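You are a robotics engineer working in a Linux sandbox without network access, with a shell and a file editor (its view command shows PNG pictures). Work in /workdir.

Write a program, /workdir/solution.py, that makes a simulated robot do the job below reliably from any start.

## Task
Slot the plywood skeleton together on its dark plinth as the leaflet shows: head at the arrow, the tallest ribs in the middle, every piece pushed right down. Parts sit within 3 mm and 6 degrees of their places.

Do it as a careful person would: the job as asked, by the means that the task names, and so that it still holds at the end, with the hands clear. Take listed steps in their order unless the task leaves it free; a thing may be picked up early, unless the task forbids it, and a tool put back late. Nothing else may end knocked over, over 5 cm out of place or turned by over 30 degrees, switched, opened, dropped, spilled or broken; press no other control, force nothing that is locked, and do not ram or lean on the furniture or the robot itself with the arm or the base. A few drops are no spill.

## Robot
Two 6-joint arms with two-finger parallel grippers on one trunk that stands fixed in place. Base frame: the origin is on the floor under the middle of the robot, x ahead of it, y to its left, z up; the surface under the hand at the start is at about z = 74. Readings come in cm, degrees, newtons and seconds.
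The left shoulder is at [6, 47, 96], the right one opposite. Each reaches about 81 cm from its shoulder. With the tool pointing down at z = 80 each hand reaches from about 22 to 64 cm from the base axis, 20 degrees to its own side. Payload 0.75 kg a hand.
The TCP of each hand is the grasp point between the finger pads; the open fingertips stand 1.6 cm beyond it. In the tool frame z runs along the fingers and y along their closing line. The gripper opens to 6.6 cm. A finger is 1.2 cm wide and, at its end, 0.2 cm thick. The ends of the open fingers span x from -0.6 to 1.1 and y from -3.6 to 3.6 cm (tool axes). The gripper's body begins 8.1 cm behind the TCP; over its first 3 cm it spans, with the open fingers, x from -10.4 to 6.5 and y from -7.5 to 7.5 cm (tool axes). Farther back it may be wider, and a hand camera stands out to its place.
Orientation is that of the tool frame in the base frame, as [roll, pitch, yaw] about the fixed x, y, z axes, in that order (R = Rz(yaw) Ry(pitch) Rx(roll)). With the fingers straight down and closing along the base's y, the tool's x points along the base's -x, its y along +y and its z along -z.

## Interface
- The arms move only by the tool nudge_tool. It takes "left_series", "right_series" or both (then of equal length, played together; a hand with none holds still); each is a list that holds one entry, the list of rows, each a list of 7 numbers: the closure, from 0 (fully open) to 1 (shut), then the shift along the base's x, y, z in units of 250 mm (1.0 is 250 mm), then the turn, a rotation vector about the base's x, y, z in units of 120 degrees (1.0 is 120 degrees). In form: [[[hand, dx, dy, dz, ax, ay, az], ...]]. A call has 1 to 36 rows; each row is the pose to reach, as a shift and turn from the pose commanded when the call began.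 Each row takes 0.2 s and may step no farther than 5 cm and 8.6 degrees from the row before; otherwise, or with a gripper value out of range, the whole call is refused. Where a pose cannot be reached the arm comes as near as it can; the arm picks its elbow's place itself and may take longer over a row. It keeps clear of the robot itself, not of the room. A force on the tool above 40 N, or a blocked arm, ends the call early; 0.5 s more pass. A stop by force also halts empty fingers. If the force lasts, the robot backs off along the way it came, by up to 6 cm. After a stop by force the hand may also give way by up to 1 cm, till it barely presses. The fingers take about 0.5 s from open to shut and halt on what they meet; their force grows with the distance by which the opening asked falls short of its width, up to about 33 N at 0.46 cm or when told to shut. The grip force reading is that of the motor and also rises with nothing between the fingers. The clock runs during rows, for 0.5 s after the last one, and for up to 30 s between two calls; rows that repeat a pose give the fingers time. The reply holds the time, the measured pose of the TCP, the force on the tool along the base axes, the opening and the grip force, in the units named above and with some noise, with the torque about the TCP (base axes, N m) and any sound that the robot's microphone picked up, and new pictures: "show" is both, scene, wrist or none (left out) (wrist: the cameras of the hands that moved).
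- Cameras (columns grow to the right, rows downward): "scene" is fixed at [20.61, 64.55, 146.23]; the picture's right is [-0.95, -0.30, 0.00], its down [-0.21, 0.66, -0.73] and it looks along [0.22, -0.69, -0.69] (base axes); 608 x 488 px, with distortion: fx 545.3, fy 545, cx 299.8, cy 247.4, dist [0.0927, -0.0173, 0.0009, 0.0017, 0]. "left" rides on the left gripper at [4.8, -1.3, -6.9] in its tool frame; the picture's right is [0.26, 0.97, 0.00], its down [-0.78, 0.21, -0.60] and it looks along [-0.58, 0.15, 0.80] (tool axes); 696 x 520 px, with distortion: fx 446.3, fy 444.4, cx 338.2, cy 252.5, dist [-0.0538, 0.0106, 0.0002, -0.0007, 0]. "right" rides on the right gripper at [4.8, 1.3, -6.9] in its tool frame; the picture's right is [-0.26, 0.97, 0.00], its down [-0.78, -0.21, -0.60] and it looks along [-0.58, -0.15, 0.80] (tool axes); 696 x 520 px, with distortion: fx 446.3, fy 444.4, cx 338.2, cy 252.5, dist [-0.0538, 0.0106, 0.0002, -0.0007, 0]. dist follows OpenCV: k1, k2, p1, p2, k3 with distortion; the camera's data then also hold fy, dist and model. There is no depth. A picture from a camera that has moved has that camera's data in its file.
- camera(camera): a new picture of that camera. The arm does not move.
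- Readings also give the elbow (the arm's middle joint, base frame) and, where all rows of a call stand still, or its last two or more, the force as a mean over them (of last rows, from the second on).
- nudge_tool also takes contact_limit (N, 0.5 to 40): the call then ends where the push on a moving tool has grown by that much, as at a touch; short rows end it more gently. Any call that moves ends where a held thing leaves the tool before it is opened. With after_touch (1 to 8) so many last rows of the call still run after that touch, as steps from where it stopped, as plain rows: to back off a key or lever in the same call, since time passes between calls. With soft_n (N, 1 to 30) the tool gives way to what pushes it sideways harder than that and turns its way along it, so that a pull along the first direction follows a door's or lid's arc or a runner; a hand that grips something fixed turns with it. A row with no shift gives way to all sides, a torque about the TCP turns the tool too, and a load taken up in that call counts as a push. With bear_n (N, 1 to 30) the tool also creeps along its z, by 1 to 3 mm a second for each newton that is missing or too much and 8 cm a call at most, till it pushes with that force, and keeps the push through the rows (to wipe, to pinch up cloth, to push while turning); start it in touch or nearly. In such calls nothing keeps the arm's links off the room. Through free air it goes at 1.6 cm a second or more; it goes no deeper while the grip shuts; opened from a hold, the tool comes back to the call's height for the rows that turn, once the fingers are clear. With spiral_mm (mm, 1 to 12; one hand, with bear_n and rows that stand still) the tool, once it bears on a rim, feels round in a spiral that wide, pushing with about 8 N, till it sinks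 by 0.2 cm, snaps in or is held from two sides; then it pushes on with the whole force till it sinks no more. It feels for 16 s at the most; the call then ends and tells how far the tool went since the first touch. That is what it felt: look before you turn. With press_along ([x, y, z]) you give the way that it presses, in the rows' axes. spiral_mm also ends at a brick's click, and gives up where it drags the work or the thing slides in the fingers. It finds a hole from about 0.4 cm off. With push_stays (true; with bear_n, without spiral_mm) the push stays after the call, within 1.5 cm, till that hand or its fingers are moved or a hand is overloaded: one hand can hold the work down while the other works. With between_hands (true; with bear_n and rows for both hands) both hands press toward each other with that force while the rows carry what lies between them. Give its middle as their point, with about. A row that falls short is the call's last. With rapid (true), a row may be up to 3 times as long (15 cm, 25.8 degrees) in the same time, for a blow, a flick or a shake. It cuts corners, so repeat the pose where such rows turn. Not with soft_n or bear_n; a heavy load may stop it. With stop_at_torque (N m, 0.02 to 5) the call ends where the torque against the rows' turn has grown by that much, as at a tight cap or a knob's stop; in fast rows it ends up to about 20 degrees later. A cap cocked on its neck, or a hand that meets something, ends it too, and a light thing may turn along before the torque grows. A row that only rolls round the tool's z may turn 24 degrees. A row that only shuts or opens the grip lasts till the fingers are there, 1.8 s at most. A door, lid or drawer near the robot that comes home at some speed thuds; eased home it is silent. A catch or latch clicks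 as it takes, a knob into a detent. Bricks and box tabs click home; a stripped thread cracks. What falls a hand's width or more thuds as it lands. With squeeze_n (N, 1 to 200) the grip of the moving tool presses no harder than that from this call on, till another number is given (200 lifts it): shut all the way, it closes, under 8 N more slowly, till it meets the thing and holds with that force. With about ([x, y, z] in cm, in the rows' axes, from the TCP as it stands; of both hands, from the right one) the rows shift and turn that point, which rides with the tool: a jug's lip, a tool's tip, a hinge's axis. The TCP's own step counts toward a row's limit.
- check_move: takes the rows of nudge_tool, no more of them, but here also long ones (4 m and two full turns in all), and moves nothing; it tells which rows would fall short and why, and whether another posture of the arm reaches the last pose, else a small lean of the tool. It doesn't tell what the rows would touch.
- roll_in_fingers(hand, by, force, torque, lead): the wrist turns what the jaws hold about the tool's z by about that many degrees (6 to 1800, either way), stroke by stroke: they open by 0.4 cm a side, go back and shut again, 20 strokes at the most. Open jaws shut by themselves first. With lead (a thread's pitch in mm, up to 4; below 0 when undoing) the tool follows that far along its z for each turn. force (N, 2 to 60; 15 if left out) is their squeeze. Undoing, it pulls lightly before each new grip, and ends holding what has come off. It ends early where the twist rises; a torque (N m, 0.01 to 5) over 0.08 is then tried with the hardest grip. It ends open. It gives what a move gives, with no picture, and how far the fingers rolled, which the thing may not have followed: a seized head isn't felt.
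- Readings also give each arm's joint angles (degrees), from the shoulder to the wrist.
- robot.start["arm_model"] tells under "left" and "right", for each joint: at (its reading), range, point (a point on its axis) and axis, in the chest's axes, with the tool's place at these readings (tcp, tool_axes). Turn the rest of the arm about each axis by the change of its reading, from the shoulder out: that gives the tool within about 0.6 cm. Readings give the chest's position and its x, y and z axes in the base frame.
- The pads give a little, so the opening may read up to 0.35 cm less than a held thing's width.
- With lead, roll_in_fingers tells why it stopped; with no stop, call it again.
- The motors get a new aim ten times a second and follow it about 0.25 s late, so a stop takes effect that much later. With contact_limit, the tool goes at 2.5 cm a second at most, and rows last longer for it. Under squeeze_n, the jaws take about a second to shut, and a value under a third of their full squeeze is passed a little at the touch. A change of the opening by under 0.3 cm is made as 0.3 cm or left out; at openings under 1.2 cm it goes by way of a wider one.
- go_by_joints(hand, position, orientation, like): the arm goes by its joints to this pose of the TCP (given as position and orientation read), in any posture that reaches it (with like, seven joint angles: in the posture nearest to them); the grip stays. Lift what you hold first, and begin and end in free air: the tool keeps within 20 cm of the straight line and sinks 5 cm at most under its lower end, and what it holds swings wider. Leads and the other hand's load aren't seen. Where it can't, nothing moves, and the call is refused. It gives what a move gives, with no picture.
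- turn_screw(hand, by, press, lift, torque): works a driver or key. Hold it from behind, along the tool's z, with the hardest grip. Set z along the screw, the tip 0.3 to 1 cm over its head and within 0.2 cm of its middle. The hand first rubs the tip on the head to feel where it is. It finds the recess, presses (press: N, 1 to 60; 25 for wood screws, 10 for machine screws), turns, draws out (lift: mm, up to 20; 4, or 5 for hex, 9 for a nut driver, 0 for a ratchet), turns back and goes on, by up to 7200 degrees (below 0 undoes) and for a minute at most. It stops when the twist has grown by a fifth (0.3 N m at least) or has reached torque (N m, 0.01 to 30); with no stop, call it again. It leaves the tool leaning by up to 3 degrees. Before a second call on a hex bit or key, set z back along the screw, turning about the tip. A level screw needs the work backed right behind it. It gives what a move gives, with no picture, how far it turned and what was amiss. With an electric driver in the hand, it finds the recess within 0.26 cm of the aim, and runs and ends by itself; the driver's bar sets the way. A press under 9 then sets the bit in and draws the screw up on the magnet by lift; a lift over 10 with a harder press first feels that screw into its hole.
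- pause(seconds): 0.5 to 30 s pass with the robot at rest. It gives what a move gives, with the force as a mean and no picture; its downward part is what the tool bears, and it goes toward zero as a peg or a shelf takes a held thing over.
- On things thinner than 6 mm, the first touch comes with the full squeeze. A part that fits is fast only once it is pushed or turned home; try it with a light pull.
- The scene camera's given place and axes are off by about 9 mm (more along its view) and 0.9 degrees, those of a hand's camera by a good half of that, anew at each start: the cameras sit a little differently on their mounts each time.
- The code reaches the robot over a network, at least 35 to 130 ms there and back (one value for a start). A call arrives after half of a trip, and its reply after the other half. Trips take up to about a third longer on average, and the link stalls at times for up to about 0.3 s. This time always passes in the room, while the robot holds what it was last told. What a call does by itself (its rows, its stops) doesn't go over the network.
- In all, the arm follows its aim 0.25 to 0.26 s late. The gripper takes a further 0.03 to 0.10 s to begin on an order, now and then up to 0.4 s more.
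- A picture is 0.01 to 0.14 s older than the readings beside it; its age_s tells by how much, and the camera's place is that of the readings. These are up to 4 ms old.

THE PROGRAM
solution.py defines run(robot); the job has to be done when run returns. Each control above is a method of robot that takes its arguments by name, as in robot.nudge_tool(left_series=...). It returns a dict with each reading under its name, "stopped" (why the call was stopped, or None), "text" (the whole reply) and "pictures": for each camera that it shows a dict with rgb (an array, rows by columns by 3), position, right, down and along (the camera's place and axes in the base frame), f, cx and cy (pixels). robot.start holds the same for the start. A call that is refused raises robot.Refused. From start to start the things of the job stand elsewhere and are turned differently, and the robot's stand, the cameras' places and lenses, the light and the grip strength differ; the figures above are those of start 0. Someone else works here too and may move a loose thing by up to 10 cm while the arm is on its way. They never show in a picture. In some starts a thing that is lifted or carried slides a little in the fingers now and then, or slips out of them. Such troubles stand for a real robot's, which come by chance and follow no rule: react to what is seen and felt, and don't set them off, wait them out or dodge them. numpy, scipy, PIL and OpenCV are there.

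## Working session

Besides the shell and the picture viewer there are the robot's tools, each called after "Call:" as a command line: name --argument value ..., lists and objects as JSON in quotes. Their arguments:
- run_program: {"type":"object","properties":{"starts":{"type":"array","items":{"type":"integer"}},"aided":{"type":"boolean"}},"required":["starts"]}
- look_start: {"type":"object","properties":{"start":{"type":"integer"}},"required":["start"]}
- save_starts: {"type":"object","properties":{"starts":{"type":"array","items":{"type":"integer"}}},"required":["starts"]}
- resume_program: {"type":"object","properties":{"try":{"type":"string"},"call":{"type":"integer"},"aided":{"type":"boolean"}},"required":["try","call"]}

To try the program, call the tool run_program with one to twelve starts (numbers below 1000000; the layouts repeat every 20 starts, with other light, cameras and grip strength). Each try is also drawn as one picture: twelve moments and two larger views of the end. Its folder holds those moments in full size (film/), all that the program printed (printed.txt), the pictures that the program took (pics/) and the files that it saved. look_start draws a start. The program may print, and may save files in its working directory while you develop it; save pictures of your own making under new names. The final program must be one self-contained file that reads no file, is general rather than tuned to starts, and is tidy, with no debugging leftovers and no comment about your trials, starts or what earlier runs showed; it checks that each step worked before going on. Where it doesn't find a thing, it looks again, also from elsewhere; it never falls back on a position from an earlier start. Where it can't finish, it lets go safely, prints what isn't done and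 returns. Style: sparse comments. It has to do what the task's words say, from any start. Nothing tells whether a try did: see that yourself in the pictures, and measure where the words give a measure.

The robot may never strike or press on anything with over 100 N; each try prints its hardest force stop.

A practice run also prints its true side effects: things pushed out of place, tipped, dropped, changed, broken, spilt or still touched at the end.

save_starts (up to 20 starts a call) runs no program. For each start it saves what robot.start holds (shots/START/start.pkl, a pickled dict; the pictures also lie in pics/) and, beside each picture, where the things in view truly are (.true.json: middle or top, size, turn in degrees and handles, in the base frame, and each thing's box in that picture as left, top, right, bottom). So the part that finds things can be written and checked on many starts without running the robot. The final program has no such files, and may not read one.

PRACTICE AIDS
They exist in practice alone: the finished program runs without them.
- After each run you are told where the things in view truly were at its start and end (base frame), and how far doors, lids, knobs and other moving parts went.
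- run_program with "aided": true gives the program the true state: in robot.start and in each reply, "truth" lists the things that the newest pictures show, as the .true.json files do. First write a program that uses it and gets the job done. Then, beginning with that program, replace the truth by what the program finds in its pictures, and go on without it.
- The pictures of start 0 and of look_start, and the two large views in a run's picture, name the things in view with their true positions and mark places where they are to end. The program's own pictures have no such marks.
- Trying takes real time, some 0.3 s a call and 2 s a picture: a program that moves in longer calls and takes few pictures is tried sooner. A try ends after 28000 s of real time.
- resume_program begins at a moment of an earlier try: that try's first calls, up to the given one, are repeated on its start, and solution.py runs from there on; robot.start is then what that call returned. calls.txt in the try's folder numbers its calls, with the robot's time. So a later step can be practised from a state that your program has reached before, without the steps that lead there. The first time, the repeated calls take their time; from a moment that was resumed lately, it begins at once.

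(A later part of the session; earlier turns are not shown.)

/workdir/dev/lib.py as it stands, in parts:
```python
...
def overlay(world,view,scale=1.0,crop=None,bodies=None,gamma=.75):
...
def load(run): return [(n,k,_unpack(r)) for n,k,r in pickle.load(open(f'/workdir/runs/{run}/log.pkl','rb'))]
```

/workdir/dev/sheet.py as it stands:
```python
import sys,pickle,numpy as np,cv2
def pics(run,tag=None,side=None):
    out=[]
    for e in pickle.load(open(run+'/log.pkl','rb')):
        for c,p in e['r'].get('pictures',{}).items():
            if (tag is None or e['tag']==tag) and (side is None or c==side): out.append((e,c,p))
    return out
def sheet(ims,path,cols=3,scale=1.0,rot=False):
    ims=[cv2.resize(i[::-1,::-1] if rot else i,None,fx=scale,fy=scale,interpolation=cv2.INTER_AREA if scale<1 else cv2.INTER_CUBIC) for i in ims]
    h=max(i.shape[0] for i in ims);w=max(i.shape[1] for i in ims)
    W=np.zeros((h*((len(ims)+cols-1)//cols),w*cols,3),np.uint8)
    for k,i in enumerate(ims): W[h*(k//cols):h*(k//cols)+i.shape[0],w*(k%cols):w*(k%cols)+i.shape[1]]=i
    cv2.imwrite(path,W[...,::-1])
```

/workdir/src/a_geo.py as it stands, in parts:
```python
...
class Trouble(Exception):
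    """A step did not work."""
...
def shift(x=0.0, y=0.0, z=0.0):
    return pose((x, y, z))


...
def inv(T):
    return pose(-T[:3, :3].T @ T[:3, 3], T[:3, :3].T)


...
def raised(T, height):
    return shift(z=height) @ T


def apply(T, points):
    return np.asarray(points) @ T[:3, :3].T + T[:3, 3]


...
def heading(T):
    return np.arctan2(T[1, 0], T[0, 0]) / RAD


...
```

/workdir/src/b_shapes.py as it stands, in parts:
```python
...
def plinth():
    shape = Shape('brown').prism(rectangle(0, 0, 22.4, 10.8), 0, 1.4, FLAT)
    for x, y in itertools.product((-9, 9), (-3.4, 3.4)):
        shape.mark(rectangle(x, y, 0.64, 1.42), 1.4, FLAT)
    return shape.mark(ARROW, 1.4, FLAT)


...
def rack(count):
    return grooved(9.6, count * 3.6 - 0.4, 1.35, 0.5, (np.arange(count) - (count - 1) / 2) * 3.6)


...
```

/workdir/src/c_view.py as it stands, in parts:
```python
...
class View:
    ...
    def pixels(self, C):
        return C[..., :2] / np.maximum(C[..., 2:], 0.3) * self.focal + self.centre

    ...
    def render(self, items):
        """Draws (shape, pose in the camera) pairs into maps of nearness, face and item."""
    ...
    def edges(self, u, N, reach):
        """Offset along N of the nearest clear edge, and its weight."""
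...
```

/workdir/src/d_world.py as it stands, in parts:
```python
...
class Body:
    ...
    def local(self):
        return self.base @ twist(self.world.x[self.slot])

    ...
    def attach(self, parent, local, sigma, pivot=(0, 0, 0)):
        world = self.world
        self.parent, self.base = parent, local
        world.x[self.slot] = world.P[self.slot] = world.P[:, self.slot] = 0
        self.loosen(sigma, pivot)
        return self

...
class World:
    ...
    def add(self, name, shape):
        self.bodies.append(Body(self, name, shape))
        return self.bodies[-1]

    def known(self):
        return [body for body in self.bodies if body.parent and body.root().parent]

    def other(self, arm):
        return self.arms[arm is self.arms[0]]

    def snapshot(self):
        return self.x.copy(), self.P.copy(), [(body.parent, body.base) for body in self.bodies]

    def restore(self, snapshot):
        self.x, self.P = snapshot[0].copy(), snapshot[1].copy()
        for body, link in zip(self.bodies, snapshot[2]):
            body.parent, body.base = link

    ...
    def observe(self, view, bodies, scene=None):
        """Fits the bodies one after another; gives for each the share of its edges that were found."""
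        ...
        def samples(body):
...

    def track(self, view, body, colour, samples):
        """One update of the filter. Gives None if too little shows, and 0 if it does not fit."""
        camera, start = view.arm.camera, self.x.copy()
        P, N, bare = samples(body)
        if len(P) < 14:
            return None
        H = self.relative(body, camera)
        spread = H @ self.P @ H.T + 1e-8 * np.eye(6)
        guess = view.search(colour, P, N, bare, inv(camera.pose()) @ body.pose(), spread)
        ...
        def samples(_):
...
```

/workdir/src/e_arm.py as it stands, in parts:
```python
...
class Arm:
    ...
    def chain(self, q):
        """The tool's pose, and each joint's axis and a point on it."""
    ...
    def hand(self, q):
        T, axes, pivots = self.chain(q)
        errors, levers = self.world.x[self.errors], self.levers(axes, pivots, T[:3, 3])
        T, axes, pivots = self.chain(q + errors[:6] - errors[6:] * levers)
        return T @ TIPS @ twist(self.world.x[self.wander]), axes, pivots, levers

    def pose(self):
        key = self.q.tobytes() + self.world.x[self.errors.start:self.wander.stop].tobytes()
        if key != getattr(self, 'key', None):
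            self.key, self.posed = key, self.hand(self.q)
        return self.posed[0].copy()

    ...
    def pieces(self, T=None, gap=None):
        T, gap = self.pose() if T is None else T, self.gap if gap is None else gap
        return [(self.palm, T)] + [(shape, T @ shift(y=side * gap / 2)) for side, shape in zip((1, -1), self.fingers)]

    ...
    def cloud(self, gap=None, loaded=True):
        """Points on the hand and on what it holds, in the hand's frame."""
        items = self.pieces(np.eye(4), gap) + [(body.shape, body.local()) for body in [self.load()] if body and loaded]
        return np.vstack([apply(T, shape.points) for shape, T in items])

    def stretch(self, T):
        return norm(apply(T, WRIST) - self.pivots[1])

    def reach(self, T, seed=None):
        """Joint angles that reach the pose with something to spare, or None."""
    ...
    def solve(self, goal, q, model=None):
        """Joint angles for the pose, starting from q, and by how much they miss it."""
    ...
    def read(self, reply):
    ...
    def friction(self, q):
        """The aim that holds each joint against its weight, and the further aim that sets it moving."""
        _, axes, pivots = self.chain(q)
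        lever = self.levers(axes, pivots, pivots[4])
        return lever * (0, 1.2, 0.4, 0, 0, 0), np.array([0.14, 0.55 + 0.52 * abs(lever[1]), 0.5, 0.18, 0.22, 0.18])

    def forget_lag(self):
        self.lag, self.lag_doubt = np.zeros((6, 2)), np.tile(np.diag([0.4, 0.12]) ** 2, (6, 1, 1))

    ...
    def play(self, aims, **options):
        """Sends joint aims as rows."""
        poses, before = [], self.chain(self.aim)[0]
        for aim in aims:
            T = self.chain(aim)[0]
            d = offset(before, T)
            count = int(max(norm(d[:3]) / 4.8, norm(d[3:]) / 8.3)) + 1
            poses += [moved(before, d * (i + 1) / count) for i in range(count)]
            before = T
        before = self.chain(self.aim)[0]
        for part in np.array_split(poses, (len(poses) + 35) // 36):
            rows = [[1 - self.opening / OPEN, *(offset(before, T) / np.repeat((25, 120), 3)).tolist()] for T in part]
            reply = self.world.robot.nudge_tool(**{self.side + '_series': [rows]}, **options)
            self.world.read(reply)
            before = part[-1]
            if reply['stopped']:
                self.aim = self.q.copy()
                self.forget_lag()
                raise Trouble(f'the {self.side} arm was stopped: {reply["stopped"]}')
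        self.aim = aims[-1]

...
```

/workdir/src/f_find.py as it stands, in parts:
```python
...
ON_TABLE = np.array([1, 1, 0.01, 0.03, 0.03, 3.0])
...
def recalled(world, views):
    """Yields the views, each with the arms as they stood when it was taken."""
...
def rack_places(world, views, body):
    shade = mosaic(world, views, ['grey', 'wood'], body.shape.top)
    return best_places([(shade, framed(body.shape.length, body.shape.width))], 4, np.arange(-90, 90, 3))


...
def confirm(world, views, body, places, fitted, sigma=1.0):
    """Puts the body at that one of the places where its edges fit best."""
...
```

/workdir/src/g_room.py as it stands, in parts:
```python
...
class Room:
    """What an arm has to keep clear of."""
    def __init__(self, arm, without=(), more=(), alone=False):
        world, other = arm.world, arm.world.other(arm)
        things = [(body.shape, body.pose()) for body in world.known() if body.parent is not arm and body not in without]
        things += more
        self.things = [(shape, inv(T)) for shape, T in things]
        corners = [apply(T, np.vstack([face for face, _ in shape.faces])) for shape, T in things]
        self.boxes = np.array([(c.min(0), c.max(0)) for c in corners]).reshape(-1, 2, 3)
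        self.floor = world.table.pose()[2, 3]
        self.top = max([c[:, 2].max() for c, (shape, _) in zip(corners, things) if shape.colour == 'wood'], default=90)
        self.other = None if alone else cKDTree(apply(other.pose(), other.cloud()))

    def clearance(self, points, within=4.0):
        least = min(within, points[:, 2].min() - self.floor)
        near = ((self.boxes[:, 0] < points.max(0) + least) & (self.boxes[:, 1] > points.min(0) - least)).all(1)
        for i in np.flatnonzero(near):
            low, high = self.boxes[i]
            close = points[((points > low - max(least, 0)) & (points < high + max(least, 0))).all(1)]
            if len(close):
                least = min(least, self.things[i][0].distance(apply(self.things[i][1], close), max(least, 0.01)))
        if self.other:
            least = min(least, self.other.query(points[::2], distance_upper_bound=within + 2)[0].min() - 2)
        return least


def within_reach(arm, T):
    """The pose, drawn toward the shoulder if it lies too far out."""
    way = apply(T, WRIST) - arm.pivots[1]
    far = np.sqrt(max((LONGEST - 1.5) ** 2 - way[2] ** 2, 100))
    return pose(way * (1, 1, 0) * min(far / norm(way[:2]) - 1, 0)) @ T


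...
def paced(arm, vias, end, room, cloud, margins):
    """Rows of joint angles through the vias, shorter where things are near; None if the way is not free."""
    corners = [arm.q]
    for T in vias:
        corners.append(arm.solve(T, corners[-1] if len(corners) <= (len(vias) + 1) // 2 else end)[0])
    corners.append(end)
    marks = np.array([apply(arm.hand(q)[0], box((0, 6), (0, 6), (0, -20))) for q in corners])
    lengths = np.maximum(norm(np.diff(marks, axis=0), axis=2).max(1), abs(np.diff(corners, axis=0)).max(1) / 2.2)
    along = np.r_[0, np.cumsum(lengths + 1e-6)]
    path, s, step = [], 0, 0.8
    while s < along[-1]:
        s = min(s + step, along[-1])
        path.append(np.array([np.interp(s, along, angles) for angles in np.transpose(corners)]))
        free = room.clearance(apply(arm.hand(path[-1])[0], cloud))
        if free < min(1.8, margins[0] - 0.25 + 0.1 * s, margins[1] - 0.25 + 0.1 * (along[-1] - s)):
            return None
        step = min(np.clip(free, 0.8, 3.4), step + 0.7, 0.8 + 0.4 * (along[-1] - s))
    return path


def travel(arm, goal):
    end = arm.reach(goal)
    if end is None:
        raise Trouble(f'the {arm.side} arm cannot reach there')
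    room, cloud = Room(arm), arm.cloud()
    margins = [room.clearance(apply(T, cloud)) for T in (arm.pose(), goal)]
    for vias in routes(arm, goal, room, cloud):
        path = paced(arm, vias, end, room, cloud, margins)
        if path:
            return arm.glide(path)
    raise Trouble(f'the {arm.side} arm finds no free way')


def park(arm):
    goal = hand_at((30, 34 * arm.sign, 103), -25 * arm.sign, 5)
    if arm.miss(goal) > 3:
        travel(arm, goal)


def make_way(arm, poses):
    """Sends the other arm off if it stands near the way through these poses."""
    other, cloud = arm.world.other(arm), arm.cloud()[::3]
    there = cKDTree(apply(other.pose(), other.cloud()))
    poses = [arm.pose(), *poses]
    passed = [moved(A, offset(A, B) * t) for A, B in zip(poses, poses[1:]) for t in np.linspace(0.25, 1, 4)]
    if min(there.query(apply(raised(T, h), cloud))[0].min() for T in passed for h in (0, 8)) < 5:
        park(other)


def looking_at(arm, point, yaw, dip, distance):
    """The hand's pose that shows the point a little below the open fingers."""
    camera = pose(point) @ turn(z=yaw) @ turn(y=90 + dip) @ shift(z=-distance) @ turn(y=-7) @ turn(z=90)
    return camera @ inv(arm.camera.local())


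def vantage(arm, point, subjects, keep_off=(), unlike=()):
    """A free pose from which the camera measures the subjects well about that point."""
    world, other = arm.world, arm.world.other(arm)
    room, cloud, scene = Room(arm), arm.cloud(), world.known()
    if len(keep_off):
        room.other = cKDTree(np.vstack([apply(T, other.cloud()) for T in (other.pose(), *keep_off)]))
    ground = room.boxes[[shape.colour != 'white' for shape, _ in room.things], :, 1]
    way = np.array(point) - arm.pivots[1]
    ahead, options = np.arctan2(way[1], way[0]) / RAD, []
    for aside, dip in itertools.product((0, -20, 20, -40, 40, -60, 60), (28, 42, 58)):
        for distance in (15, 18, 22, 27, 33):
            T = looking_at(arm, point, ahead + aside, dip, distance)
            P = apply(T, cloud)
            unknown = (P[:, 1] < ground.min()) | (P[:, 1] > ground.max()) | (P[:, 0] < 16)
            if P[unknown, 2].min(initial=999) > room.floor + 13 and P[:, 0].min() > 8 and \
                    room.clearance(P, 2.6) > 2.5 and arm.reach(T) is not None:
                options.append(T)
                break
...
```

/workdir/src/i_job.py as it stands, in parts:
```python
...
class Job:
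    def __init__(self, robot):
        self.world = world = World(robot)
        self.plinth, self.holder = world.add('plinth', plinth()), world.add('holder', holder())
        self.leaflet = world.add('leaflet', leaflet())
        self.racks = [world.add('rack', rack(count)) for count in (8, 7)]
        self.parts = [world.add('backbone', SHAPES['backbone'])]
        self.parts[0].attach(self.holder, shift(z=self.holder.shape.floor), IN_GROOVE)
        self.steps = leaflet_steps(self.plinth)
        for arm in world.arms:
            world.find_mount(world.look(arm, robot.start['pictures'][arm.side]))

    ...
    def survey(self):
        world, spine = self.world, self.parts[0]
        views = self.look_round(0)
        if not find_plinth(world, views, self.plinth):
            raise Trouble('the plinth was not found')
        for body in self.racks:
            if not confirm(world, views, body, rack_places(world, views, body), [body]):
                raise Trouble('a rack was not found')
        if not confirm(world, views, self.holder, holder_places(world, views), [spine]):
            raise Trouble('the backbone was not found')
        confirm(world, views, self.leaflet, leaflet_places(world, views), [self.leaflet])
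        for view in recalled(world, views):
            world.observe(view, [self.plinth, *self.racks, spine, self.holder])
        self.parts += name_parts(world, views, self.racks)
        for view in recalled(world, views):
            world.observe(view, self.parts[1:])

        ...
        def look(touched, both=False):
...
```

```bash
cd /workdir && cat runs/009_start3/trace.txt | head -4; grep -v '^ \|Trace' runs/009_start14/trace.txt | cut -c1-150 | head -75
```

```text
22 45s PICK pair of legs Lf(0,4)t5 c0.2
24 61s  see l XX----XX
Traceback (most recent call last):
  File "solution.py", line 1534, in run
22 44s PICK pair of legs Rf(0,4)t5 c0.1
24 60s  see r 89--X9-9
29 68s  gap 0.51 -0.9 0.0 0.1 |0.0 -0.1 0.0
29 68s PUT plinth 9.0 0.0
30 72s   mv15 lag 0.3 0.3 -0.5 q 0.1 -0.0 0.2 -0.2 -0.4 -0.0 -> 0.4 3.5 24.1 |10.0 -0.2 0.1
32 77s  see l 99 err -0.5 1.2 23.5 |9.3 -0.0 -0.3 sd 0.5 0.4 0.2 base 48.28 -3.38 -89.8
33 77s  see r 99 err -0.1 1.0 23.5 |9.4 0.0 -0.1 sd 0.2 0.1 0.2 base 48.24 -3.37 -89.8
34 79s   mv1 lag 0.6 0.1 -0.1 q 0.1 0.1 -0.1 -0.3 -0.0 0.5 -> 0.6 3.3 14.4 |9.9 -0.1 -0.3
35 79s  see l 99 err 0.6 3.4 14.1 |9.9 -0.2 -0.4 sd 0.2 0.2 0.1 base 48.24 -3.37 -89.8
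36 79s  see r 99 err 0.8 3.3 14.1 |9.9 -0.2 -0.3 sd 0.2 0.1 0.2 base 48.24 -3.36 -89.8
37 80s   mv1 lag -1.9 0.5 -1.7 q 0.1 0.1 0.2 0.3 -0.1 -0.4 -> -2.1 3.8 11.9 |10.1 0.3 0.3
38 81s   mv1 lag -0.4 -0.7 -1.2 q 0.1 0.1 0.1 -0.4 -0.0 0.2 -> -0.4 2.3 12.3 |9.7 -0.0 0.0
39 82s   mv1 lag 0.5 1.0 1.0 q 0.0 0.0 -0.2 0.1 0.1 -0.1 -> 0.5 4.4 14.5 |10.2 -0.0 0.0
40 83s   mv1 lag 0.5 0.4 0.4 q 0.0 -0.1 0.1 -0.1 -0.2 -0.1 -> 0.7 3.7 13.9 |10.1 -0.2 0.1
41 84s   mv1 lag -0.2 0.9 0.5 q 0.1 -0.1 0.1 0.1 -0.1 0.1 -> -0.2 4.3 14.1 |10.2 -0.0 -0.1
42 86s   mv6 lag -0.2 2.0 2.5 q 0.1 -0.1 -0.3 0.1 0.3 -0.1 -> -0.2 0.0 8.1 |10.1 -0.0 0.2
43 86s  see l 99 err -0.4 -0.1 8.6 |10.0 0.0 -0.0 sd 0.5 0.4 0.2 base 48.24 -3.39 -89.8
44 88s   mv5 lag -0.9 -0.1 0.8 q 0.1 -0.1 0.0 -0.1 0.2 -0.0 -> -1.2 -0.2 2.3 |-0.2 0.2 0.1
45 88s  see l 98 err -0.9 -0.1 1.7 |0.0 0.0 0.1 sd 0.5 0.3 0.3 base 48.24 -3.38 -89.8
46 90s   mv3 lag -0.3 0.6 4.7 q 0.0 -0.4 -0.2 0.1 0.6 -0.1 -> -0.3 0.6 -0.3 |0.0 0.0 0.0
47 90s  see l 99 err -0.1 -0.1 -0.1 |-0.4 -0.0 0.0 sd 0.4 0.3 0.2 base 48.26 -3.39 -89.8
50 93s  see l 98 err -0.4 0.2 0.1 |0.2 0.0 0.0 sd 0.4 0.3 0.2 base 48.26 -3.36 -89.8
50 93s PICK pair of legs Lf(0,4)t20 c0.4
52 98s  see l 679X--X-9
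58 108s  gap 0.51 -0.4 0.0 1.0 |0.0 -0.1 0.0
58 108s PUT plinth -9.0 0.0
60 116s   mv15 lag -0.7 -0.7 0.6 q 0.2 0.0 -0.2 -0.4 0.3 0.3 -> -0.5 -3.6 25.4 |-9.7 -0.2 -0.1
63 122s  see r 987 err -2.8 -0.5 21.8 |-9.7 0.4 -0.1 sd 0.7 0.2 0.3 base 48.25 -3.48 -89.8
64 122s  see l 9-7 err -1.8 -0.7 21.5 |-9.9 0.1 -0.3 sd 0.3 0.1 0.2 base 48.25 -3.46 -89.7
65 124s   mv1 lag -1.9 2.6 6.8 q -0.1 -1.2 0.7 0.3 0.5 -0.6 -> -2.0 -0.6 21.3 |-9.9 0.1 -0.3
66 124s  see r 987 err -2.0 -0.6 21.1 |-9.8 0.1 -0.2 sd 0.3 0.1 0.2 base 48.24 -3.48 -89.7
67 124s  see l 9-6 err -1.9 -0.6 21.1 |-9.8 0.1 -0.3 sd 0.2 0.1 0.2 base 48.24 -3.47 -89.7
68 125s   mv1 lag -1.9 2.6 7.2 q -0.0 -1.2 0.6 0.2 0.8 -0.6 -> -2.0 -0.4 20.7 |-9.7 0.1 -0.3
69 126s   mv1 lag -1.8 3.7 3.8 q -0.1 -0.8 0.6 0.2 0.7 -0.6 -> -2.0 0.8 17.3 |-9.5 0.3 -0.2
70 127s   mv1 lag -1.4 3.1 1.4 q -0.1 -0.5 0.5 0.3 0.4 -0.6 -> -1.6 0.1 14.9 |-9.6 0.3 -0.2
71 128s   mv1 lag -0.4 2.1 1.5 q -0.1 -0.4 0.3 0.2 0.2 -0.1 -> -0.5 -1.1 15.1 |-9.9 0.2 0.2
72 128s   mv1 lag -0.2 2.0 1.6 q -0.2 -0.3 0.3 0.2 0.2 -0.1 -> -0.2 -1.2 15.1 |-9.9 0.2 0.2
73 130s   mv6 lag 0.3 -3.7 9.7 q 0.3 -0.4 -1.2 0.2 1.6 0.0 -> 0.4 -1.7 15.2 |-10.1 -0.0 0.2
74 130s  see r 987 err 0.1 -1.2 15.3 |-9.8 0.0 0.3 sd 0.9 0.2 0.3 base 48.22 -3.49 -89.7
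75 131s   mv5 lag 0.1 5.5 13.0 q -2.9 -7.0 11.5 6.3 -12.6 -2.2 -> 0.1 -1.2 15.1 |-9.8 0.0 0.3
76 131s  see r 986 err -0.5 -0.5 15.2 |-9.4 0.4 1.0 sd 1.0 0.2 0.3 base 48.23 -3.50 -89.7
77 132s   mv1 lag -2.2 7.1 10.1 q -3.3 -5.2 9.5 12.0 -11.1 -9.3 -> -2.5 -2.7 27.0 |-19.7 0.7 -0.2
78 132s  see r 997 err -3.2 -3.1 26.2 |-20.0 0.5 -0.8 sd 0.8 0.1 0.3 base 48.24 -3.48 -89.7
79 132s  see l 9-7 err -1.9 -3.7 25.9 |-20.4 -0.1 -0.7 sd 0.4 0.1 0.3 base 48.23 -3.47 -89.8
80 135s   mv4 lag -1.5 8.3 11.7 q -3.3 -5.7 10.2 10.8 -11.6 -7.7 -> -1.6 -1.5 27.0 |-19.7 0.3 0.4
81 137s   mv4 lag -1.0 8.5 11.2 q -3.4 -5.6 9.9 11.3 -11.4 -8.2 -> -1.2 -1.3 26.5 |-19.8 0.5 0.3
82 139s   mv4 lag -1.3 7.3 10.6 q -3.3 -5.4 9.8 11.1 -11.4 -7.8 -> -1.6 -2.5 25.9 |-19.8 0.5 0.4
83 141s   mv4 lag -0.7 8.4 10.4 q -3.5 -5.5 9.9 11.5 -11.5 -8.6 -> -1.0 -1.4 25.7 |-19.8 0.6 0.1
84 143s   mv4 lag -1.1 8.3 10.5 q -3.3 -5.5 9.9 10.8 -11.4 -7.7 -> -1.3 -1.3 25.7 |-19.6 0.4 0.3
85 146s   mv6 lag -2.2 7.7 10.0 q -3.3 -5.4 10.0 11.7 -11.8 -9.2 -> -2.4 3.2 17.4 |-19.7 0.3 -0.3
86 146s  see r 996 err -2.8 3.6 17.3 |-19.5 0.0 -0.9 sd 1.1 0.2 0.3 base 48.23 -3.48 -89.7
87 148s   mv5 lag -1.4 8.4 9.4 q -3.0 -7.3 12.7 6.5 -13.3 -2.3 -> -1.3 1.4 12.0 |-9.8 0.2 0.3
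88 148s  see r 986 err -2.1 1.5 11.7 |-9.4 0.6 0.6 sd 1.0 0.2 0.3 base 48.24 -3.48 -89.8
89 150s   mv1 lag 0.4 5.3 -5.5 q -3.1 -2.8 8.1 10.8 -11.2 -8.3 -> -0.2 -3.9 10.9 |-18.6 1.0 -0.2
90 150s  see r 988 err -1.1 -3.8 9.9 |-18.4 1.0 -0.4 sd 0.8 0.1 0.3 base 48.25 -3.48 -89.8
91 150s  see l 9-7 err -0.5 -3.6 10.0 |-18.6 0.5 0.2 sd 0.4 0.1 0.2 base 48.27 -3.48 -89.8
92 152s   mv3 lag -3.3 10.8 -6.7 q -3.2 -3.7 10.0 10.5 -12.0 -7.0 -> -3.9 1.6 8.4 |-18.7 1.1 1.1
93 154s   mv3 lag -3.4 10.9 -7.3 q -3.4 -3.7 10.1 11.5 -12.1 -8.2 -> -4.3 1.5 7.9 |-18.9 1.4 0.7
94 156s   mv4 lag -3.6 10.7 -7.5 q -3.4 -3.5 9.7 11.5 -11.5 -8.2 -> -4.6 1.5 7.6 |-18.6 1.6 0.7
95 158s   mv3 lag -3.1 10.0 -7.3 q -3.2 -3.5 9.7 10.8 -11.7 -7.4 -> -3.9 0.8 7.7 |-18.6 1.3 0.8
96 159s   mv3 lag -2.7 10.5 -7.9 q -3.3 -3.4 9.7 11.0 -11.8 -7.8 -> -3.5 1.3 7.2 |-18.6 1.3 0.7
97 162s   mv6 lag -3.3 6.1 -0.6 q -3.1 -4.0 9.5 11.9 -11.9 -8.3 -> -3.8 1.6 6.8 |-19.6 0.9 0.7
98 162s  see r 998 err -1.4 -0.9 8.2 |-22.0 -0.1 -0.4 sd 0.8 0.2 0.4 base 48.14 -3.36 -89.2
99 165s   mv5 lag -0.2 6.6 5.1 q -2.9 -7.2 13.1 6.0 -14.0 -1.7 -> 0.2 -0.5 7.5 |-9.8 0.2 0.3
100 165s  see r 998 err 0.0 -0.4 7.4 |-9.3 2.3 0.5 sd 0.9 0.2 0.3 base 48.12 -3.33 -88.9
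101 166s   mv1 lag -5.7 10.2 -9.9 q -3.2 -3.7 10.4 10.0 -12.6 -6.7 -> -6.6 1.1 6.3 |-18.7 1.7 0.3
102 166s  see r XX6 err -7.5 2.1 5.3 |-17.5 1.6 -0.4 sd 0.8 0.2 0.4 base 48.12 -3.33 -88.9
103 166s  see l 7-X err -7.0 2.0 5.2 |-17.5 1.6 -0.6 sd 0.8 0.2 0.4 base 48.07 -3.30 -88.7
104 169s   mv3 lag -6.2 12.2 -9.1 q -3.2 -3.9 10.5 10.0 -12.2 -7.0 -> -7.1 3.1 5.9 |-18.3 1.7 0.3
105 170s   mv3 lag -6.4 12.3 -8.8 q -3.1 -3.9 10.3 10.0 -11.9 -7.0 -> -7.5 3.3 6.3 |-18.2 1.8 0.3
106 172s   mv3 lag -6.1 12.4 -8.8 q -3.2 -3.8 10.3 10.0 -11.9 -7.1 -> -7.1 3.4 6.3 |-18.2 1.8 0.3
107 174s   mv3 lag -6.0 13.2 -9.1 q -3.3 -4.0 10.8 10.0 -12.6 -6.9 -> -6.9 4.0 6.0 |-18.4 1.6 0.4
108 176s   mv3 lag -6.1 12.4 -9.0 q -3.1 -3.9 10.5 9.4 -12.2 -6.4 -> -6.9 3.4 6.0 |-18.2 1.5 0.4
109 178s   mv6 lag -6.1 8.5 -1.9 q -3.0 -4.5 10.5 10.6 -12.9 -7.5 -> -6.6 4.1 5.3 |-19.3 1.0 0.0
110 178s  see r 987 err -1.3 -0.6 7.7 |-19.8 0.6 -0.1 sd 1.0 0.1 0.4 base 47.66 -2.76 -87.3
```

```bash
cd /workdir && cat > tmp/t7.py <<'E'
exec(open('/workdir/dev/lib.py').read())
L=load(sys.argv[1])
for i,(n,k,r) in enumerate(L):
    if n=='nudge_tool':
        extra=[l for l in r['text'].split('\n') if not l.startswith(('left_','right_','time_s','chest'))]
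        if len(sys.argv)>2 and str(i) in sys.argv[2:]: print(i,list(k),r['stopped'],extra,r['left_joint angles'],r['right_joint angles'],[x for x in r if x not in L[0][2]])
E
python tmp/t7.py 009_start14 60 62 65 68 69 73 75 77; cat runs/009_start14/calls.txt | sed -n '22,25p;74,77p' | cut -c1-200
```

```text
60 ['left_series'] None ["left joints allow a turn about the tool's z of: [230.0, -120.0]"] [47.2, 42.4, 0.0, 73.7, -11.0, 43.8, 54.7] [27.8, -19.5, 0.0, 113.0, 0.2, 84.2, 5.2] ["left joints allow a turn about the tool's z of"]
62 ['right_series'] None ['right hand out of reach, approached as far as the arm can: row 1 (row 1: the arm would meet the other arm; short by 1.2 cm and 1.0 degrees)', "right joints allow a turn about the tool's z of: [100.0, 0.0]"] [47.2, 42.6, 0.0, 73.9, -11.0, 43.7, 54.7] [77.8, 57.7, 0.0, 35.5, -30.3, 89.4, 75.4] ['right hand out of reach, approached as far as the arm can', "right joints allow a turn about the tool's z of"]
65 ['left_series'] None ['left hand out of reach, approached as far as the arm can: row 1 (row 1: the arm would meet the other arm; short by 0.9 cm and 1.0 degrees)', "left joints allow a turn about the tool's z of: [0.0, -120.0]"] [47.2, 42.6, 0.0, 73.9, -11.1, 43.7, 54.7] [77.8, 57.8, 0.0, 35.4, -30.3, 89.4, 75.4] ['left hand out of reach, approached as far as the arm can', "left joints allow a turn about the tool's z of"]
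68 ['left_series'] None ['left hand out of reach, approached as far as the arm can: row 1 (row 1: the arm would meet the other arm; short by 0.3 cm and 0.0 degrees)', "left joints allow a turn about the tool's z of: [0.0, -120.0]"] [47.2, 42.7, 0.0, 73.9, -11.1, 43.7, 54.7] [77.9, 57.8, 0.0, 35.4, -30.3, 89.5, 75.4] ['left hand out of reach, approached as far as the arm can', "left joints allow a turn about the tool's z of"]
69 ['left_series'] None ["left joints allow a turn about the tool's z of: [230.0, -120.0]"] [47.2, 43.0, 0.0, 73.9, -11.1, 43.7, 54.7] [77.9, 57.8, 0.0, 35.3, -30.3, 89.5, 75.4] ["left joints allow a turn about the tool's z of"]
73 ['left_series'] None ['left hand out of reach, approached as far as the arm can: row 3 (row 3: the arm would meet the other arm; short by 1.4 cm and 1.0 degrees)', "left joints allow a turn about the tool's z of: [0.0, -120.0]"] [47.1, 43.4, 0.0, 73.7, -11.2, 43.0, 55.3] [77.9, 57.9, 0.0, 35.2, -30.3, 89.5, 75.4] ['left hand out of reach, approached as far as the arm can', "left joints allow a turn about the tool's z of"]
75 ['left_series'] None ['left hand out of reach, approached as far as the arm can: row 1 (row 1: the arm would meet the other arm; short by 0.7 cm and 1.0 degrees)', "left joints allow a turn about the tool's z of: [0.0, -120.0]"] [47.1, 43.4, 0.0, 73.7, -11.2, 43.0, 55.3] [77.9, 57.9, 0.0, 35.2, -30.3, 89.5, 75.4] ['left hand out of reach, approached as far as the arm can', "left joints allow a turn about the tool's z of"]
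77 ['left_series'] None ["left joints allow a turn about the tool's z of: [220.0, -130.0]"] [43.9, 38.2, 0.0, 83.7, 1.0, 30.4, 45.2] [77.9, 57.9, 0.0, 35.1, -30.3, 89.5, 75.4] ["left joints allow a turn about the tool's z of"]
22 44.1 s camera
23 60.2 s nudge_tool
24 60.3 s camera
25 61.8 s nudge_tool
74 129.6 s camera
75 130.8 s nudge_tool
76 130.8 s camera
77 132.1 s nudge_tool
```

```bash
cd /workdir && cat > dev/cs.py <<'E'
# contact sheet of see-overlays: cs.py run scale cols n1 n2 ...
import sys,cv2,numpy as np,glob
sys.path.insert(0,'/workdir/dev');from sheet import sheet
ims=[]
for a in sys.argv[3:]:
    if '_' in a or a=='tmp': run=a;continue
    n,*c=a.split(':');im=cv2.imread(('/workdir/tmp/see/%04d.jpg'%int(n)) if run=='tmp' else '/workdir/runs/%s/see/%04d.jpg'%(run,int(n)))[...,::-1].copy()
    if c: x,y,z=map(float,c);w,h=int(696/z),int(520/z);x=int(np.clip(x-w/2,0,696-w));y=int(np.clip(y-h/2,0,520-h));im=cv2.resize(im[y:y+h,x:x+w],(696,520),interpolation=cv2.INTER_CUBIC)
    cv2.putText(im,n,(5,25),0,.9,(255,255,0),2);ims.append(im)
sheet(ims,'/workdir/tmp/a.png',int(sys.argv[2]),float(sys.argv[1]))
E
python dev/cs.py .7 3 009_start3 24 009_start14 24 52 43 36 63
```

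```text
(no output)
```

View /workdir/tmp/a.png

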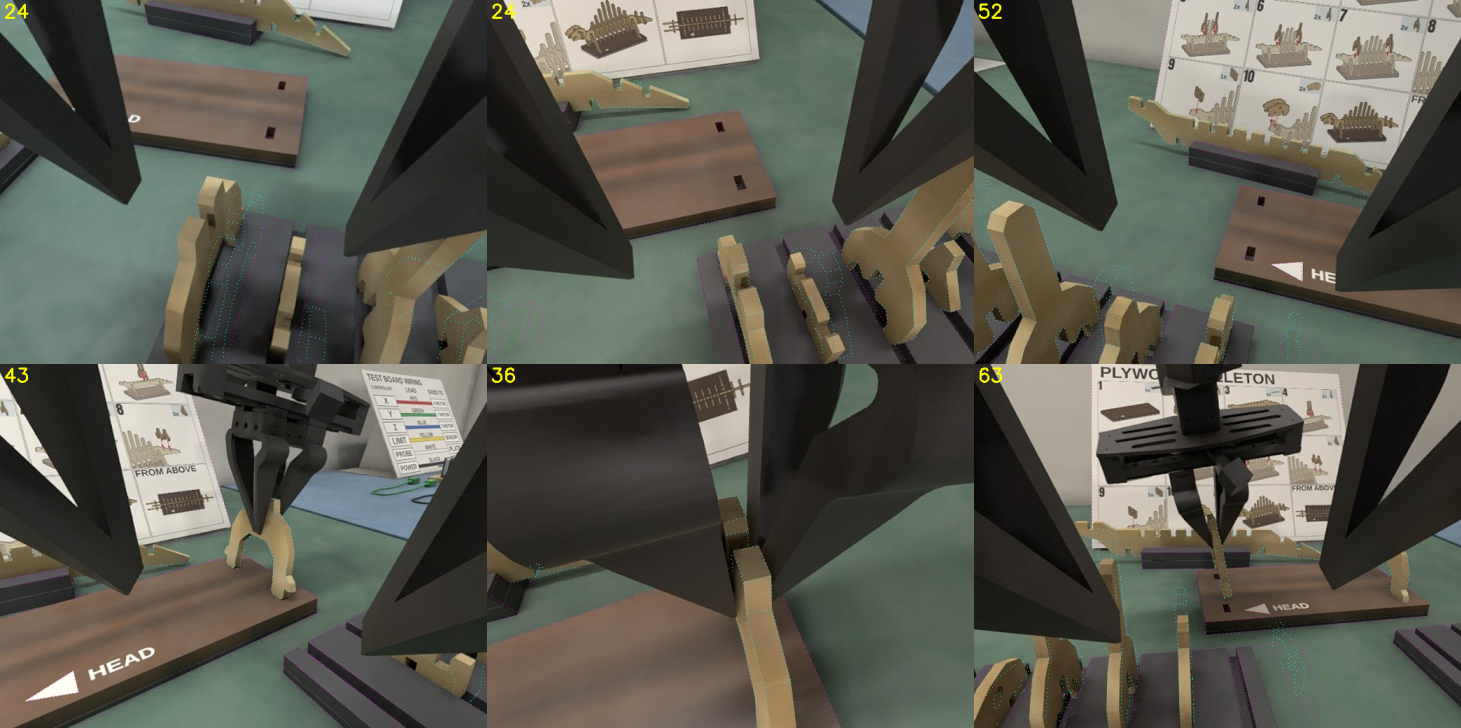

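```bash
cd /workdir && cat > tmp/t8.py <<'E'
exec(open('/workdir/dev/lib.py').read())
from scipy.spatial.distance import cdist
L=load('009_start14')
class Rb: start=L[0][2]
w=World(Rb)
for i in (44,62,65,73):
    w.read(L[i][2]);S=[]
    for a in w.arms:
        T,ax,pv=a.chain(a.q);S.append([np.linspace(p,q,20) for p,q in((pv[1],pv[2]),(pv[2],pv[4]),(pv[4],T[:3,3]))]+[apply(a.pose(),a.cloud())]);print(pv[2],pv[4],T[:3,3])
    print(np.array([[cdist(a,b).min() for b in S[1]] for a in S[0]]))
E
python tmp/t8.py
```

```text
[ 15.22  26.34 116.58] [ 25.74   2.71 101.39] [34.19 -2.97 84.21]
[ 26.08 -30.71 112.36] [ 47.44 -13.36 100.41] [ 48.26 -13.66  80.46]
[[58.23 53.24 53.63 50.08]
 [35.17 26.21 27.02 23.64]
 [35.17 22.74 17.5  11.02]
 [26.   12.6  12.53  9.31]]
[ 22.78  28.88 114.05] [ 41.01   9.17 100.67] [47.61  5.91 82.1 ]
[ 12.03 -19.1  107.  ] [ 18.34  10.18 105.26] [28.05  7.31 88.05]
[[49.67 21.13 21.13 17.54]
 [40.93 16.26 15.82  5.29]
 [40.97 23.15 16.45  8.5 ]
 [37.45 20.33 10.41  5.64]]
[ 22.77  28.88 114.06] [ 40.99   9.19 100.65] [47.59  5.93 82.08]
[ 12.03 -19.11 107.03] [ 18.33  10.17 105.29] [28.04  7.3  88.08]
[[49.68 21.14 21.14 17.55]
 [40.95 16.27 15.82  5.29]
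 [40.99 23.15 16.43  8.49]
 [37.47 20.33 10.4   5.63]]
[ 22.97  28.72 113.7 ] [ 41.12   9.15 100.01] [47.79  5.86 81.47]
[ 12.03 -19.08 106.96] [ 18.32  10.2  105.3 ] [28.03  7.35 88.08]
[[49.5  20.86 20.86 17.27]
 [41.07 16.24 15.69  5.14]
 [41.13 23.43 16.37  8.71]
 [37.6  20.61 10.61  5.83]]
```

View /workdir/runs/009_start14/film.png

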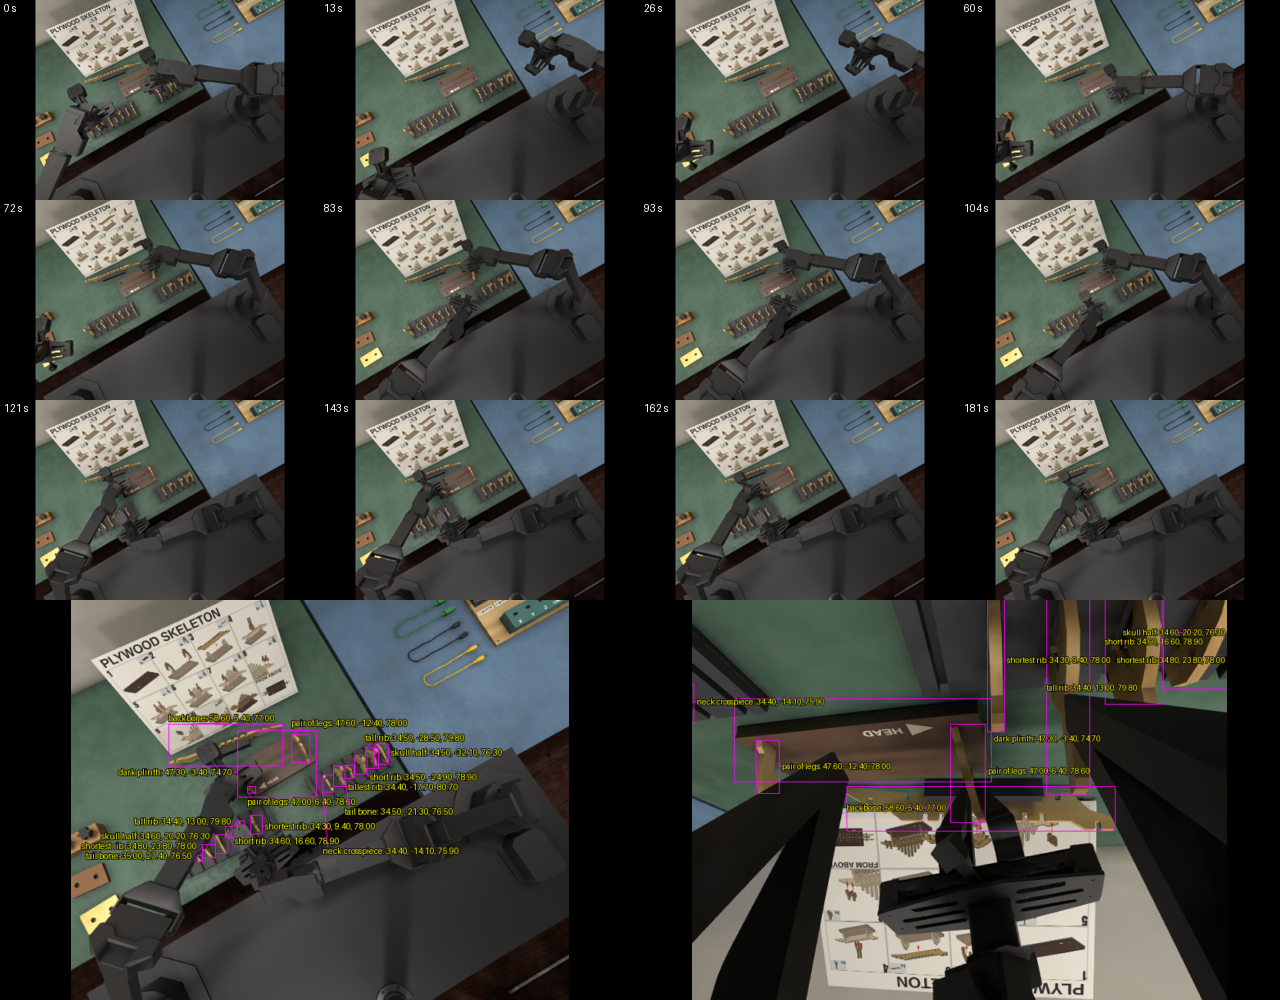

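```bash
cd /workdir && python - <<'E'
s=open('src/g_room.py').read()
s=s.replace('''        self.other = None if alone else cKDTree(apply(other.pose(), other.cloud()))
''','''        self.arm, self.others = arm, []
        if not alone:
            self.avoid(other, [other.q])

    def avoid(self, other, postures):
        hands = np.vstack([apply(other.hand(q)[0], other.cloud()) for q in postures])
        self.others = [(cKDTree(hands), 2.5), (cKDTree(np.vstack([other.links(q) for q in postures])), 7)]

    def apart(self, q):
        """How far the arm's links keep from the other arm."""
        links = self.arm.links(q)
        return min([tree.query(links)[0].min() - thickness - 4.5 for tree, thickness in self.others], default=9)
''').replace('''        if self.other:
            least = min(least, self.other.query(points[::2], distance_upper_bound=within + 2)[0].min() - 2)
''','''        for tree, thickness in self.others:
            least = min(least, tree.query(points[::2], distance_upper_bound=within + thickness)[0].min() - thickness)
''')
s=s.replace("free = room.clearance(apply(arm.hand(path[-1])[0], cloud))","free = min(room.clearance(apply(arm.hand(path[-1])[0], cloud)), room.apart(path[-1]))")
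s=s.replace("margins = [room.clearance(apply(T, cloud)) for T in (arm.pose(), goal)]","margins = [min(room.clearance(apply(T, cloud)), room.apart(q)) for T, q in ((arm.pose(), arm.q), (goal, end))]")
a=s.index('    other, cloud = arm.world.other(arm), arm.cloud()[::3]');b=s.index('def looking_at')
s=s[:a]+'''    room, cloud = Room(arm, arm.world.bodies), arm.cloud()
    postures = [arm.q] + [arm.solve(within_reach(arm, raised(T, h)), arm.home)[0] for T in poses for h in (10, 0)]
    passed = [q for a, b in zip(postures, postures[1:]) for q in np.linspace(a, b, 5)[1:]]
    if min(min(room.clearance(apply(arm.hand(q)[0], cloud), 2), room.apart(q)) for q in passed) < 2:
        park(arm.world.other(arm))


'''+s[b:]
s=s.replace('''    if len(keep_off):
        room.other = cKDTree(np.vstack([apply(T, other.cloud()) for T in (other.pose(), *keep_off)]))
''','''    room.avoid(other, [other.q] + [other.solve(T, other.q)[0] for T in keep_off])
''')
s=s.replace('''            if P[unknown, 2].min(initial=999) > room.floor + 13 and P[:, 0].min() > 8 and \\
                    room.clearance(P, 2.6) > 2.5 and arm.reach(T) is not None:
''','''            if P[unknown, 2].min(initial=999) > room.floor + 13 and P[:, 0].min() > 12 and \\
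                    room.clearance(P, 2.1) > 2 and (q := arm.reach(T)) is not None and room.apart(q) > 2:
''').replace("(0, -20, 20, -40, 40, -60, 60)","(0, -20, 20, -40, 40)")
open('src/g_room.py','w').write(s)
s=open('src/e_arm.py').read()
s=s.replace('''    def stretch(self, T):''','''    def links(self, q):
        pivots = self.hand(q)[2]
        return np.r_[np.linspace(pivots[1], pivots[2], 10), np.linspace(pivots[2], pivots[4], 12)]

    def stretch(self, T):''')
s=s.replace('''            if reply['stopped']:
                self.aim = self.q.copy()
                self.forget_lag()
                raise Trouble(f'the {self.side} arm was stopped: {reply["stopped"]}')
''','''            if reply['stopped'] or 'out of reach' in reply['text']:
                self.aim = self.q + self.friction(self.q)[0] * (not reply['stopped'])
                self.forget_lag()
                raise Trouble(f'the {self.side} arm was stopped: {reply["stopped"] or "out of reach"}')
''')
open('src/e_arm.py','w').write(s)
s=open('src/d_world.py').read()
s=s.replace('''    def track(self, view''','''    def evidence(self, view, body, shape, local):
        """How many more of the shape's edge points show than are missing, if it stood there in the body's place."""
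        to_camera = inv(view.arm.camera.pose())
        items = [(shape, body.pose() @ local)] + [(b.shape, b.pose()) for b in self.known() if b is not body]
        items = [(shape, to_camera @ T) for shape, T in items + view.arm.pieces() + self.other(view.arm).pieces()]
        view.render(items)
        P, N, _ = view.samples(*items[0], 0)
        if not len(P):
            return 0
        found, weight = view.edges(view.pixels(apply(items[0][1], P)), N, 2)
        return np.where((abs(found) < 1.2) & (weight > 0.3), 1, -1).sum()

    def track(self, view''')
open('src/d_world.py','w').write(s)
s=open('src/f_find.py').read()
s+='''def find_rack(world, views, body):
    """Finds a rack, and then how far it extends."""
    body.shape = rack(7)
    if not confirm(world, views, body, rack_places(world, views, body), [body]):
        return False
    options = [(rack(count), shift(y=3.6 * k)) for count, ks in ((7, (-1, 0, 1)), (8, (-1.5, -0.5, 0.5, 1.5))) for k in ks]
    scores = np.zeros(len(options))
    for view in recalled(world, views):
        if world.observe(view, [body])[body]:
            scores += [world.evidence(view, body, *option) for option in options]
    body.shape, local = options[scores.argmax()]
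    body.attach(world.table, body.local() @ local, ON_TABLE * 0.2)
    return True


'''
open('src/f_find.py','w').write(s)
s=open('src/i_job.py').read()
s=s.replace("if not confirm(world, views, body, rack_places(world, views, body), [body]):","if not find_rack(world, views, body):").replace("[world.add('rack', rack(count)) for count in (8, 7)]","[world.add('rack', rack(7)) for _ in range(2)]")
open('src/i_job.py','w').write(s)
E
cat > dev/offsurvey.py <<'E'
exec(open('/workdir/dev/lib.py').read())
def offjob(run):
    L=load(run)
    class Rb: start=L[0][2]
    job=Job(Rb);w=job.world
    def look_round(stray):
        views=[]
        for n,k,r in L[1:]:
            if n=='camera': views.append(w.look(w.arms[k['camera']=='right'],r['pictures'][k['camera']]))
            else: w.read(r)
            if len(views)==10:return views
    job.look_round=look_round;job.survey();return job
if __name__=='__main__':
  for run in sys.argv[1:]:
    t0=time.time();job=offjob(run)
    print(run,'%.0fs'%(time.time()-t0),[(b.local()[:2,3].round(1).tolist(),round(heading(b.local()))) for b in (job.plinth,job.holder,job.leaflet)],[(len(r.shape.grooves),''.join({'tallest rib':'A','tall rib':'B','short rib':'C','shortest rib':'D'}.get(p.name,p.name[0]) for p in sorted((p for p in job.parts if p.parent is r),key=lambda p:abs(p.pose()[1,3]-job.plinth.pose()[1,3])))) for r in job.racks])
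E
python dev/offsurvey.py 009_start3 009_start14 008_start2 & python dev/offsurvey.py 008_start5 008_start9 008_start10; wait
```

```text
009_start3 15s [([41.5, 6.2], -86), ([58.2, 9.4], -98), ([0.0, 0.0], 0)] [(8, 'pCBCsDtA'), (7, 'psBtADn')]
009_start14 11s [([48.2, -3.5], -90), ([58.9, 7.3], -95), ([64.3, 1.3], 0)] [(8, 'pDBCsDtA'), (7, 'pnAtCBs')]
008_start2 11s [([52.3, -4.1], -89), ([63.5, -7.3], -83), ([73.9, 1.9], 15)] [(7, 'pnAtCBs'), (8, 'DpBCsDtA')]Traceback (most recent call last):
  File "/workdir/dev/offsurvey.py", line 15, in <module>
    t0=time.time();job=offjob(run)
                       ~~~~~~^^^^^
  File "/workdir/dev/offsurvey.py", line 12, in offjob
    job.look_round=look_round;job.survey();return job
                              ~~~~~~~~~~^^
  File "<string>", line 1363, in survey
Trouble: a rack was not found
```

```bash
cd /workdir && cat > tmp/t9.py <<'E'
__name__='x';exec(open('/workdir/dev/offsurvey.py').read())
_c=confirm;V=[]
def confirm(world,views,body,places,fitted,sigma=1.0):
    if len(views)>1:V[:]=views
    r=_c(world,views,body,places,fitted,sigma);print(body.name,[(round(float(s),2),T[:2,3].round().tolist(),round(heading(T))) for s,T in places],r,body.local()[:2,3],round(heading(body.local())))
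    if r and body.name=='rack':
        sn=world.snapshot();print([(s:=world.observe(v,[body])[body]) and round(float(s),2) for v in recalled(world,views)]);world.restore(sn)
    global W;W=world;return r
try: job=offjob(sys.argv[1])
except Trouble as e:print(e)
print([(b.name,b.local()[:2,3],len(getattr(b.shape,'grooves',[]))) for b in W.known() if b.parent is W.table])
sheet([overlay(W,v,.5) for v in recalled(W,V)],'tmp/%s.png'%sys.argv[2],5)
E
python tmp/t9.py 009_start3 b > tmp/o1.txt & python tmp/t9.py 008_start5 c; wait; cat tmp/o1.txt; python -c "
import cv2,numpy as np
cv2.imwrite('tmp/a.png',np.vstack([cv2.imread('tmp/%s.png'%i) for i in'cb']))"
```

```text
plinth [(1.02, [42.0, -3.0], -88), (0.84, [42.0, -3.0], 92)] True [43.68 -4.37] -89
rack [(0.5, [23.0, -17.0], -9), (0.45, [23.0, -14.0], -9), (0.45, [22.0, -20.0], -6), (0.44, [22.0, -23.0], -6)] False [0. 0.] 0
a rack was not found
[('plinth', array([39.7 , -7.83]), 0)]
plinth [(0.97, [46.0, 11.0], -88), (0.86, [45.0, 8.0], -92)] True [44.85  8.63] -91
rack [(0.57, [27.0, -16.0], 0), (0.55, [27.0, -12.0], 0), (0.54, [28.0, 22.0], 3), (0.53, [27.0, -19.0], 0)] True [27.93 25.39] 3
[None, 0.82, 0.8, 0.86, 0.94, None, 0.51, None, 0.61, 0.66]
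rack [(0.56, [28.0, 22.0], 3), (0.56, [26.0, -17.0], 0), (0.54, [26.0, -12.0], 0), (0.53, [28.0, 30.0], 3)] True [ 26.43 -14.89] 0
[0.51, 0.0, None, 0.72, 0.85, None, 0.0, 0.83, 0.5, 0.0]
holder [(0.77, [58.0, 9.0], -99), (0.69, [58.0, 6.0], -96), (0.69, [58.0, 5.0], 72), (0.66, [59.0, 12.0], -96)] True [58.1   9.38] -98
leaflet [(0.67, [66.0, 6.0], -3), (0.61, [66.0, 4.0], -3)] False [0. 0.] 0
[('plinth', array([41.54,  6.16]), 0), ('holder', array([58.16,  9.37]), 1), ('rack', array([27.76, 27.07]), 8), ('rack', array([ 26.53, -14.92]), 7)]
```

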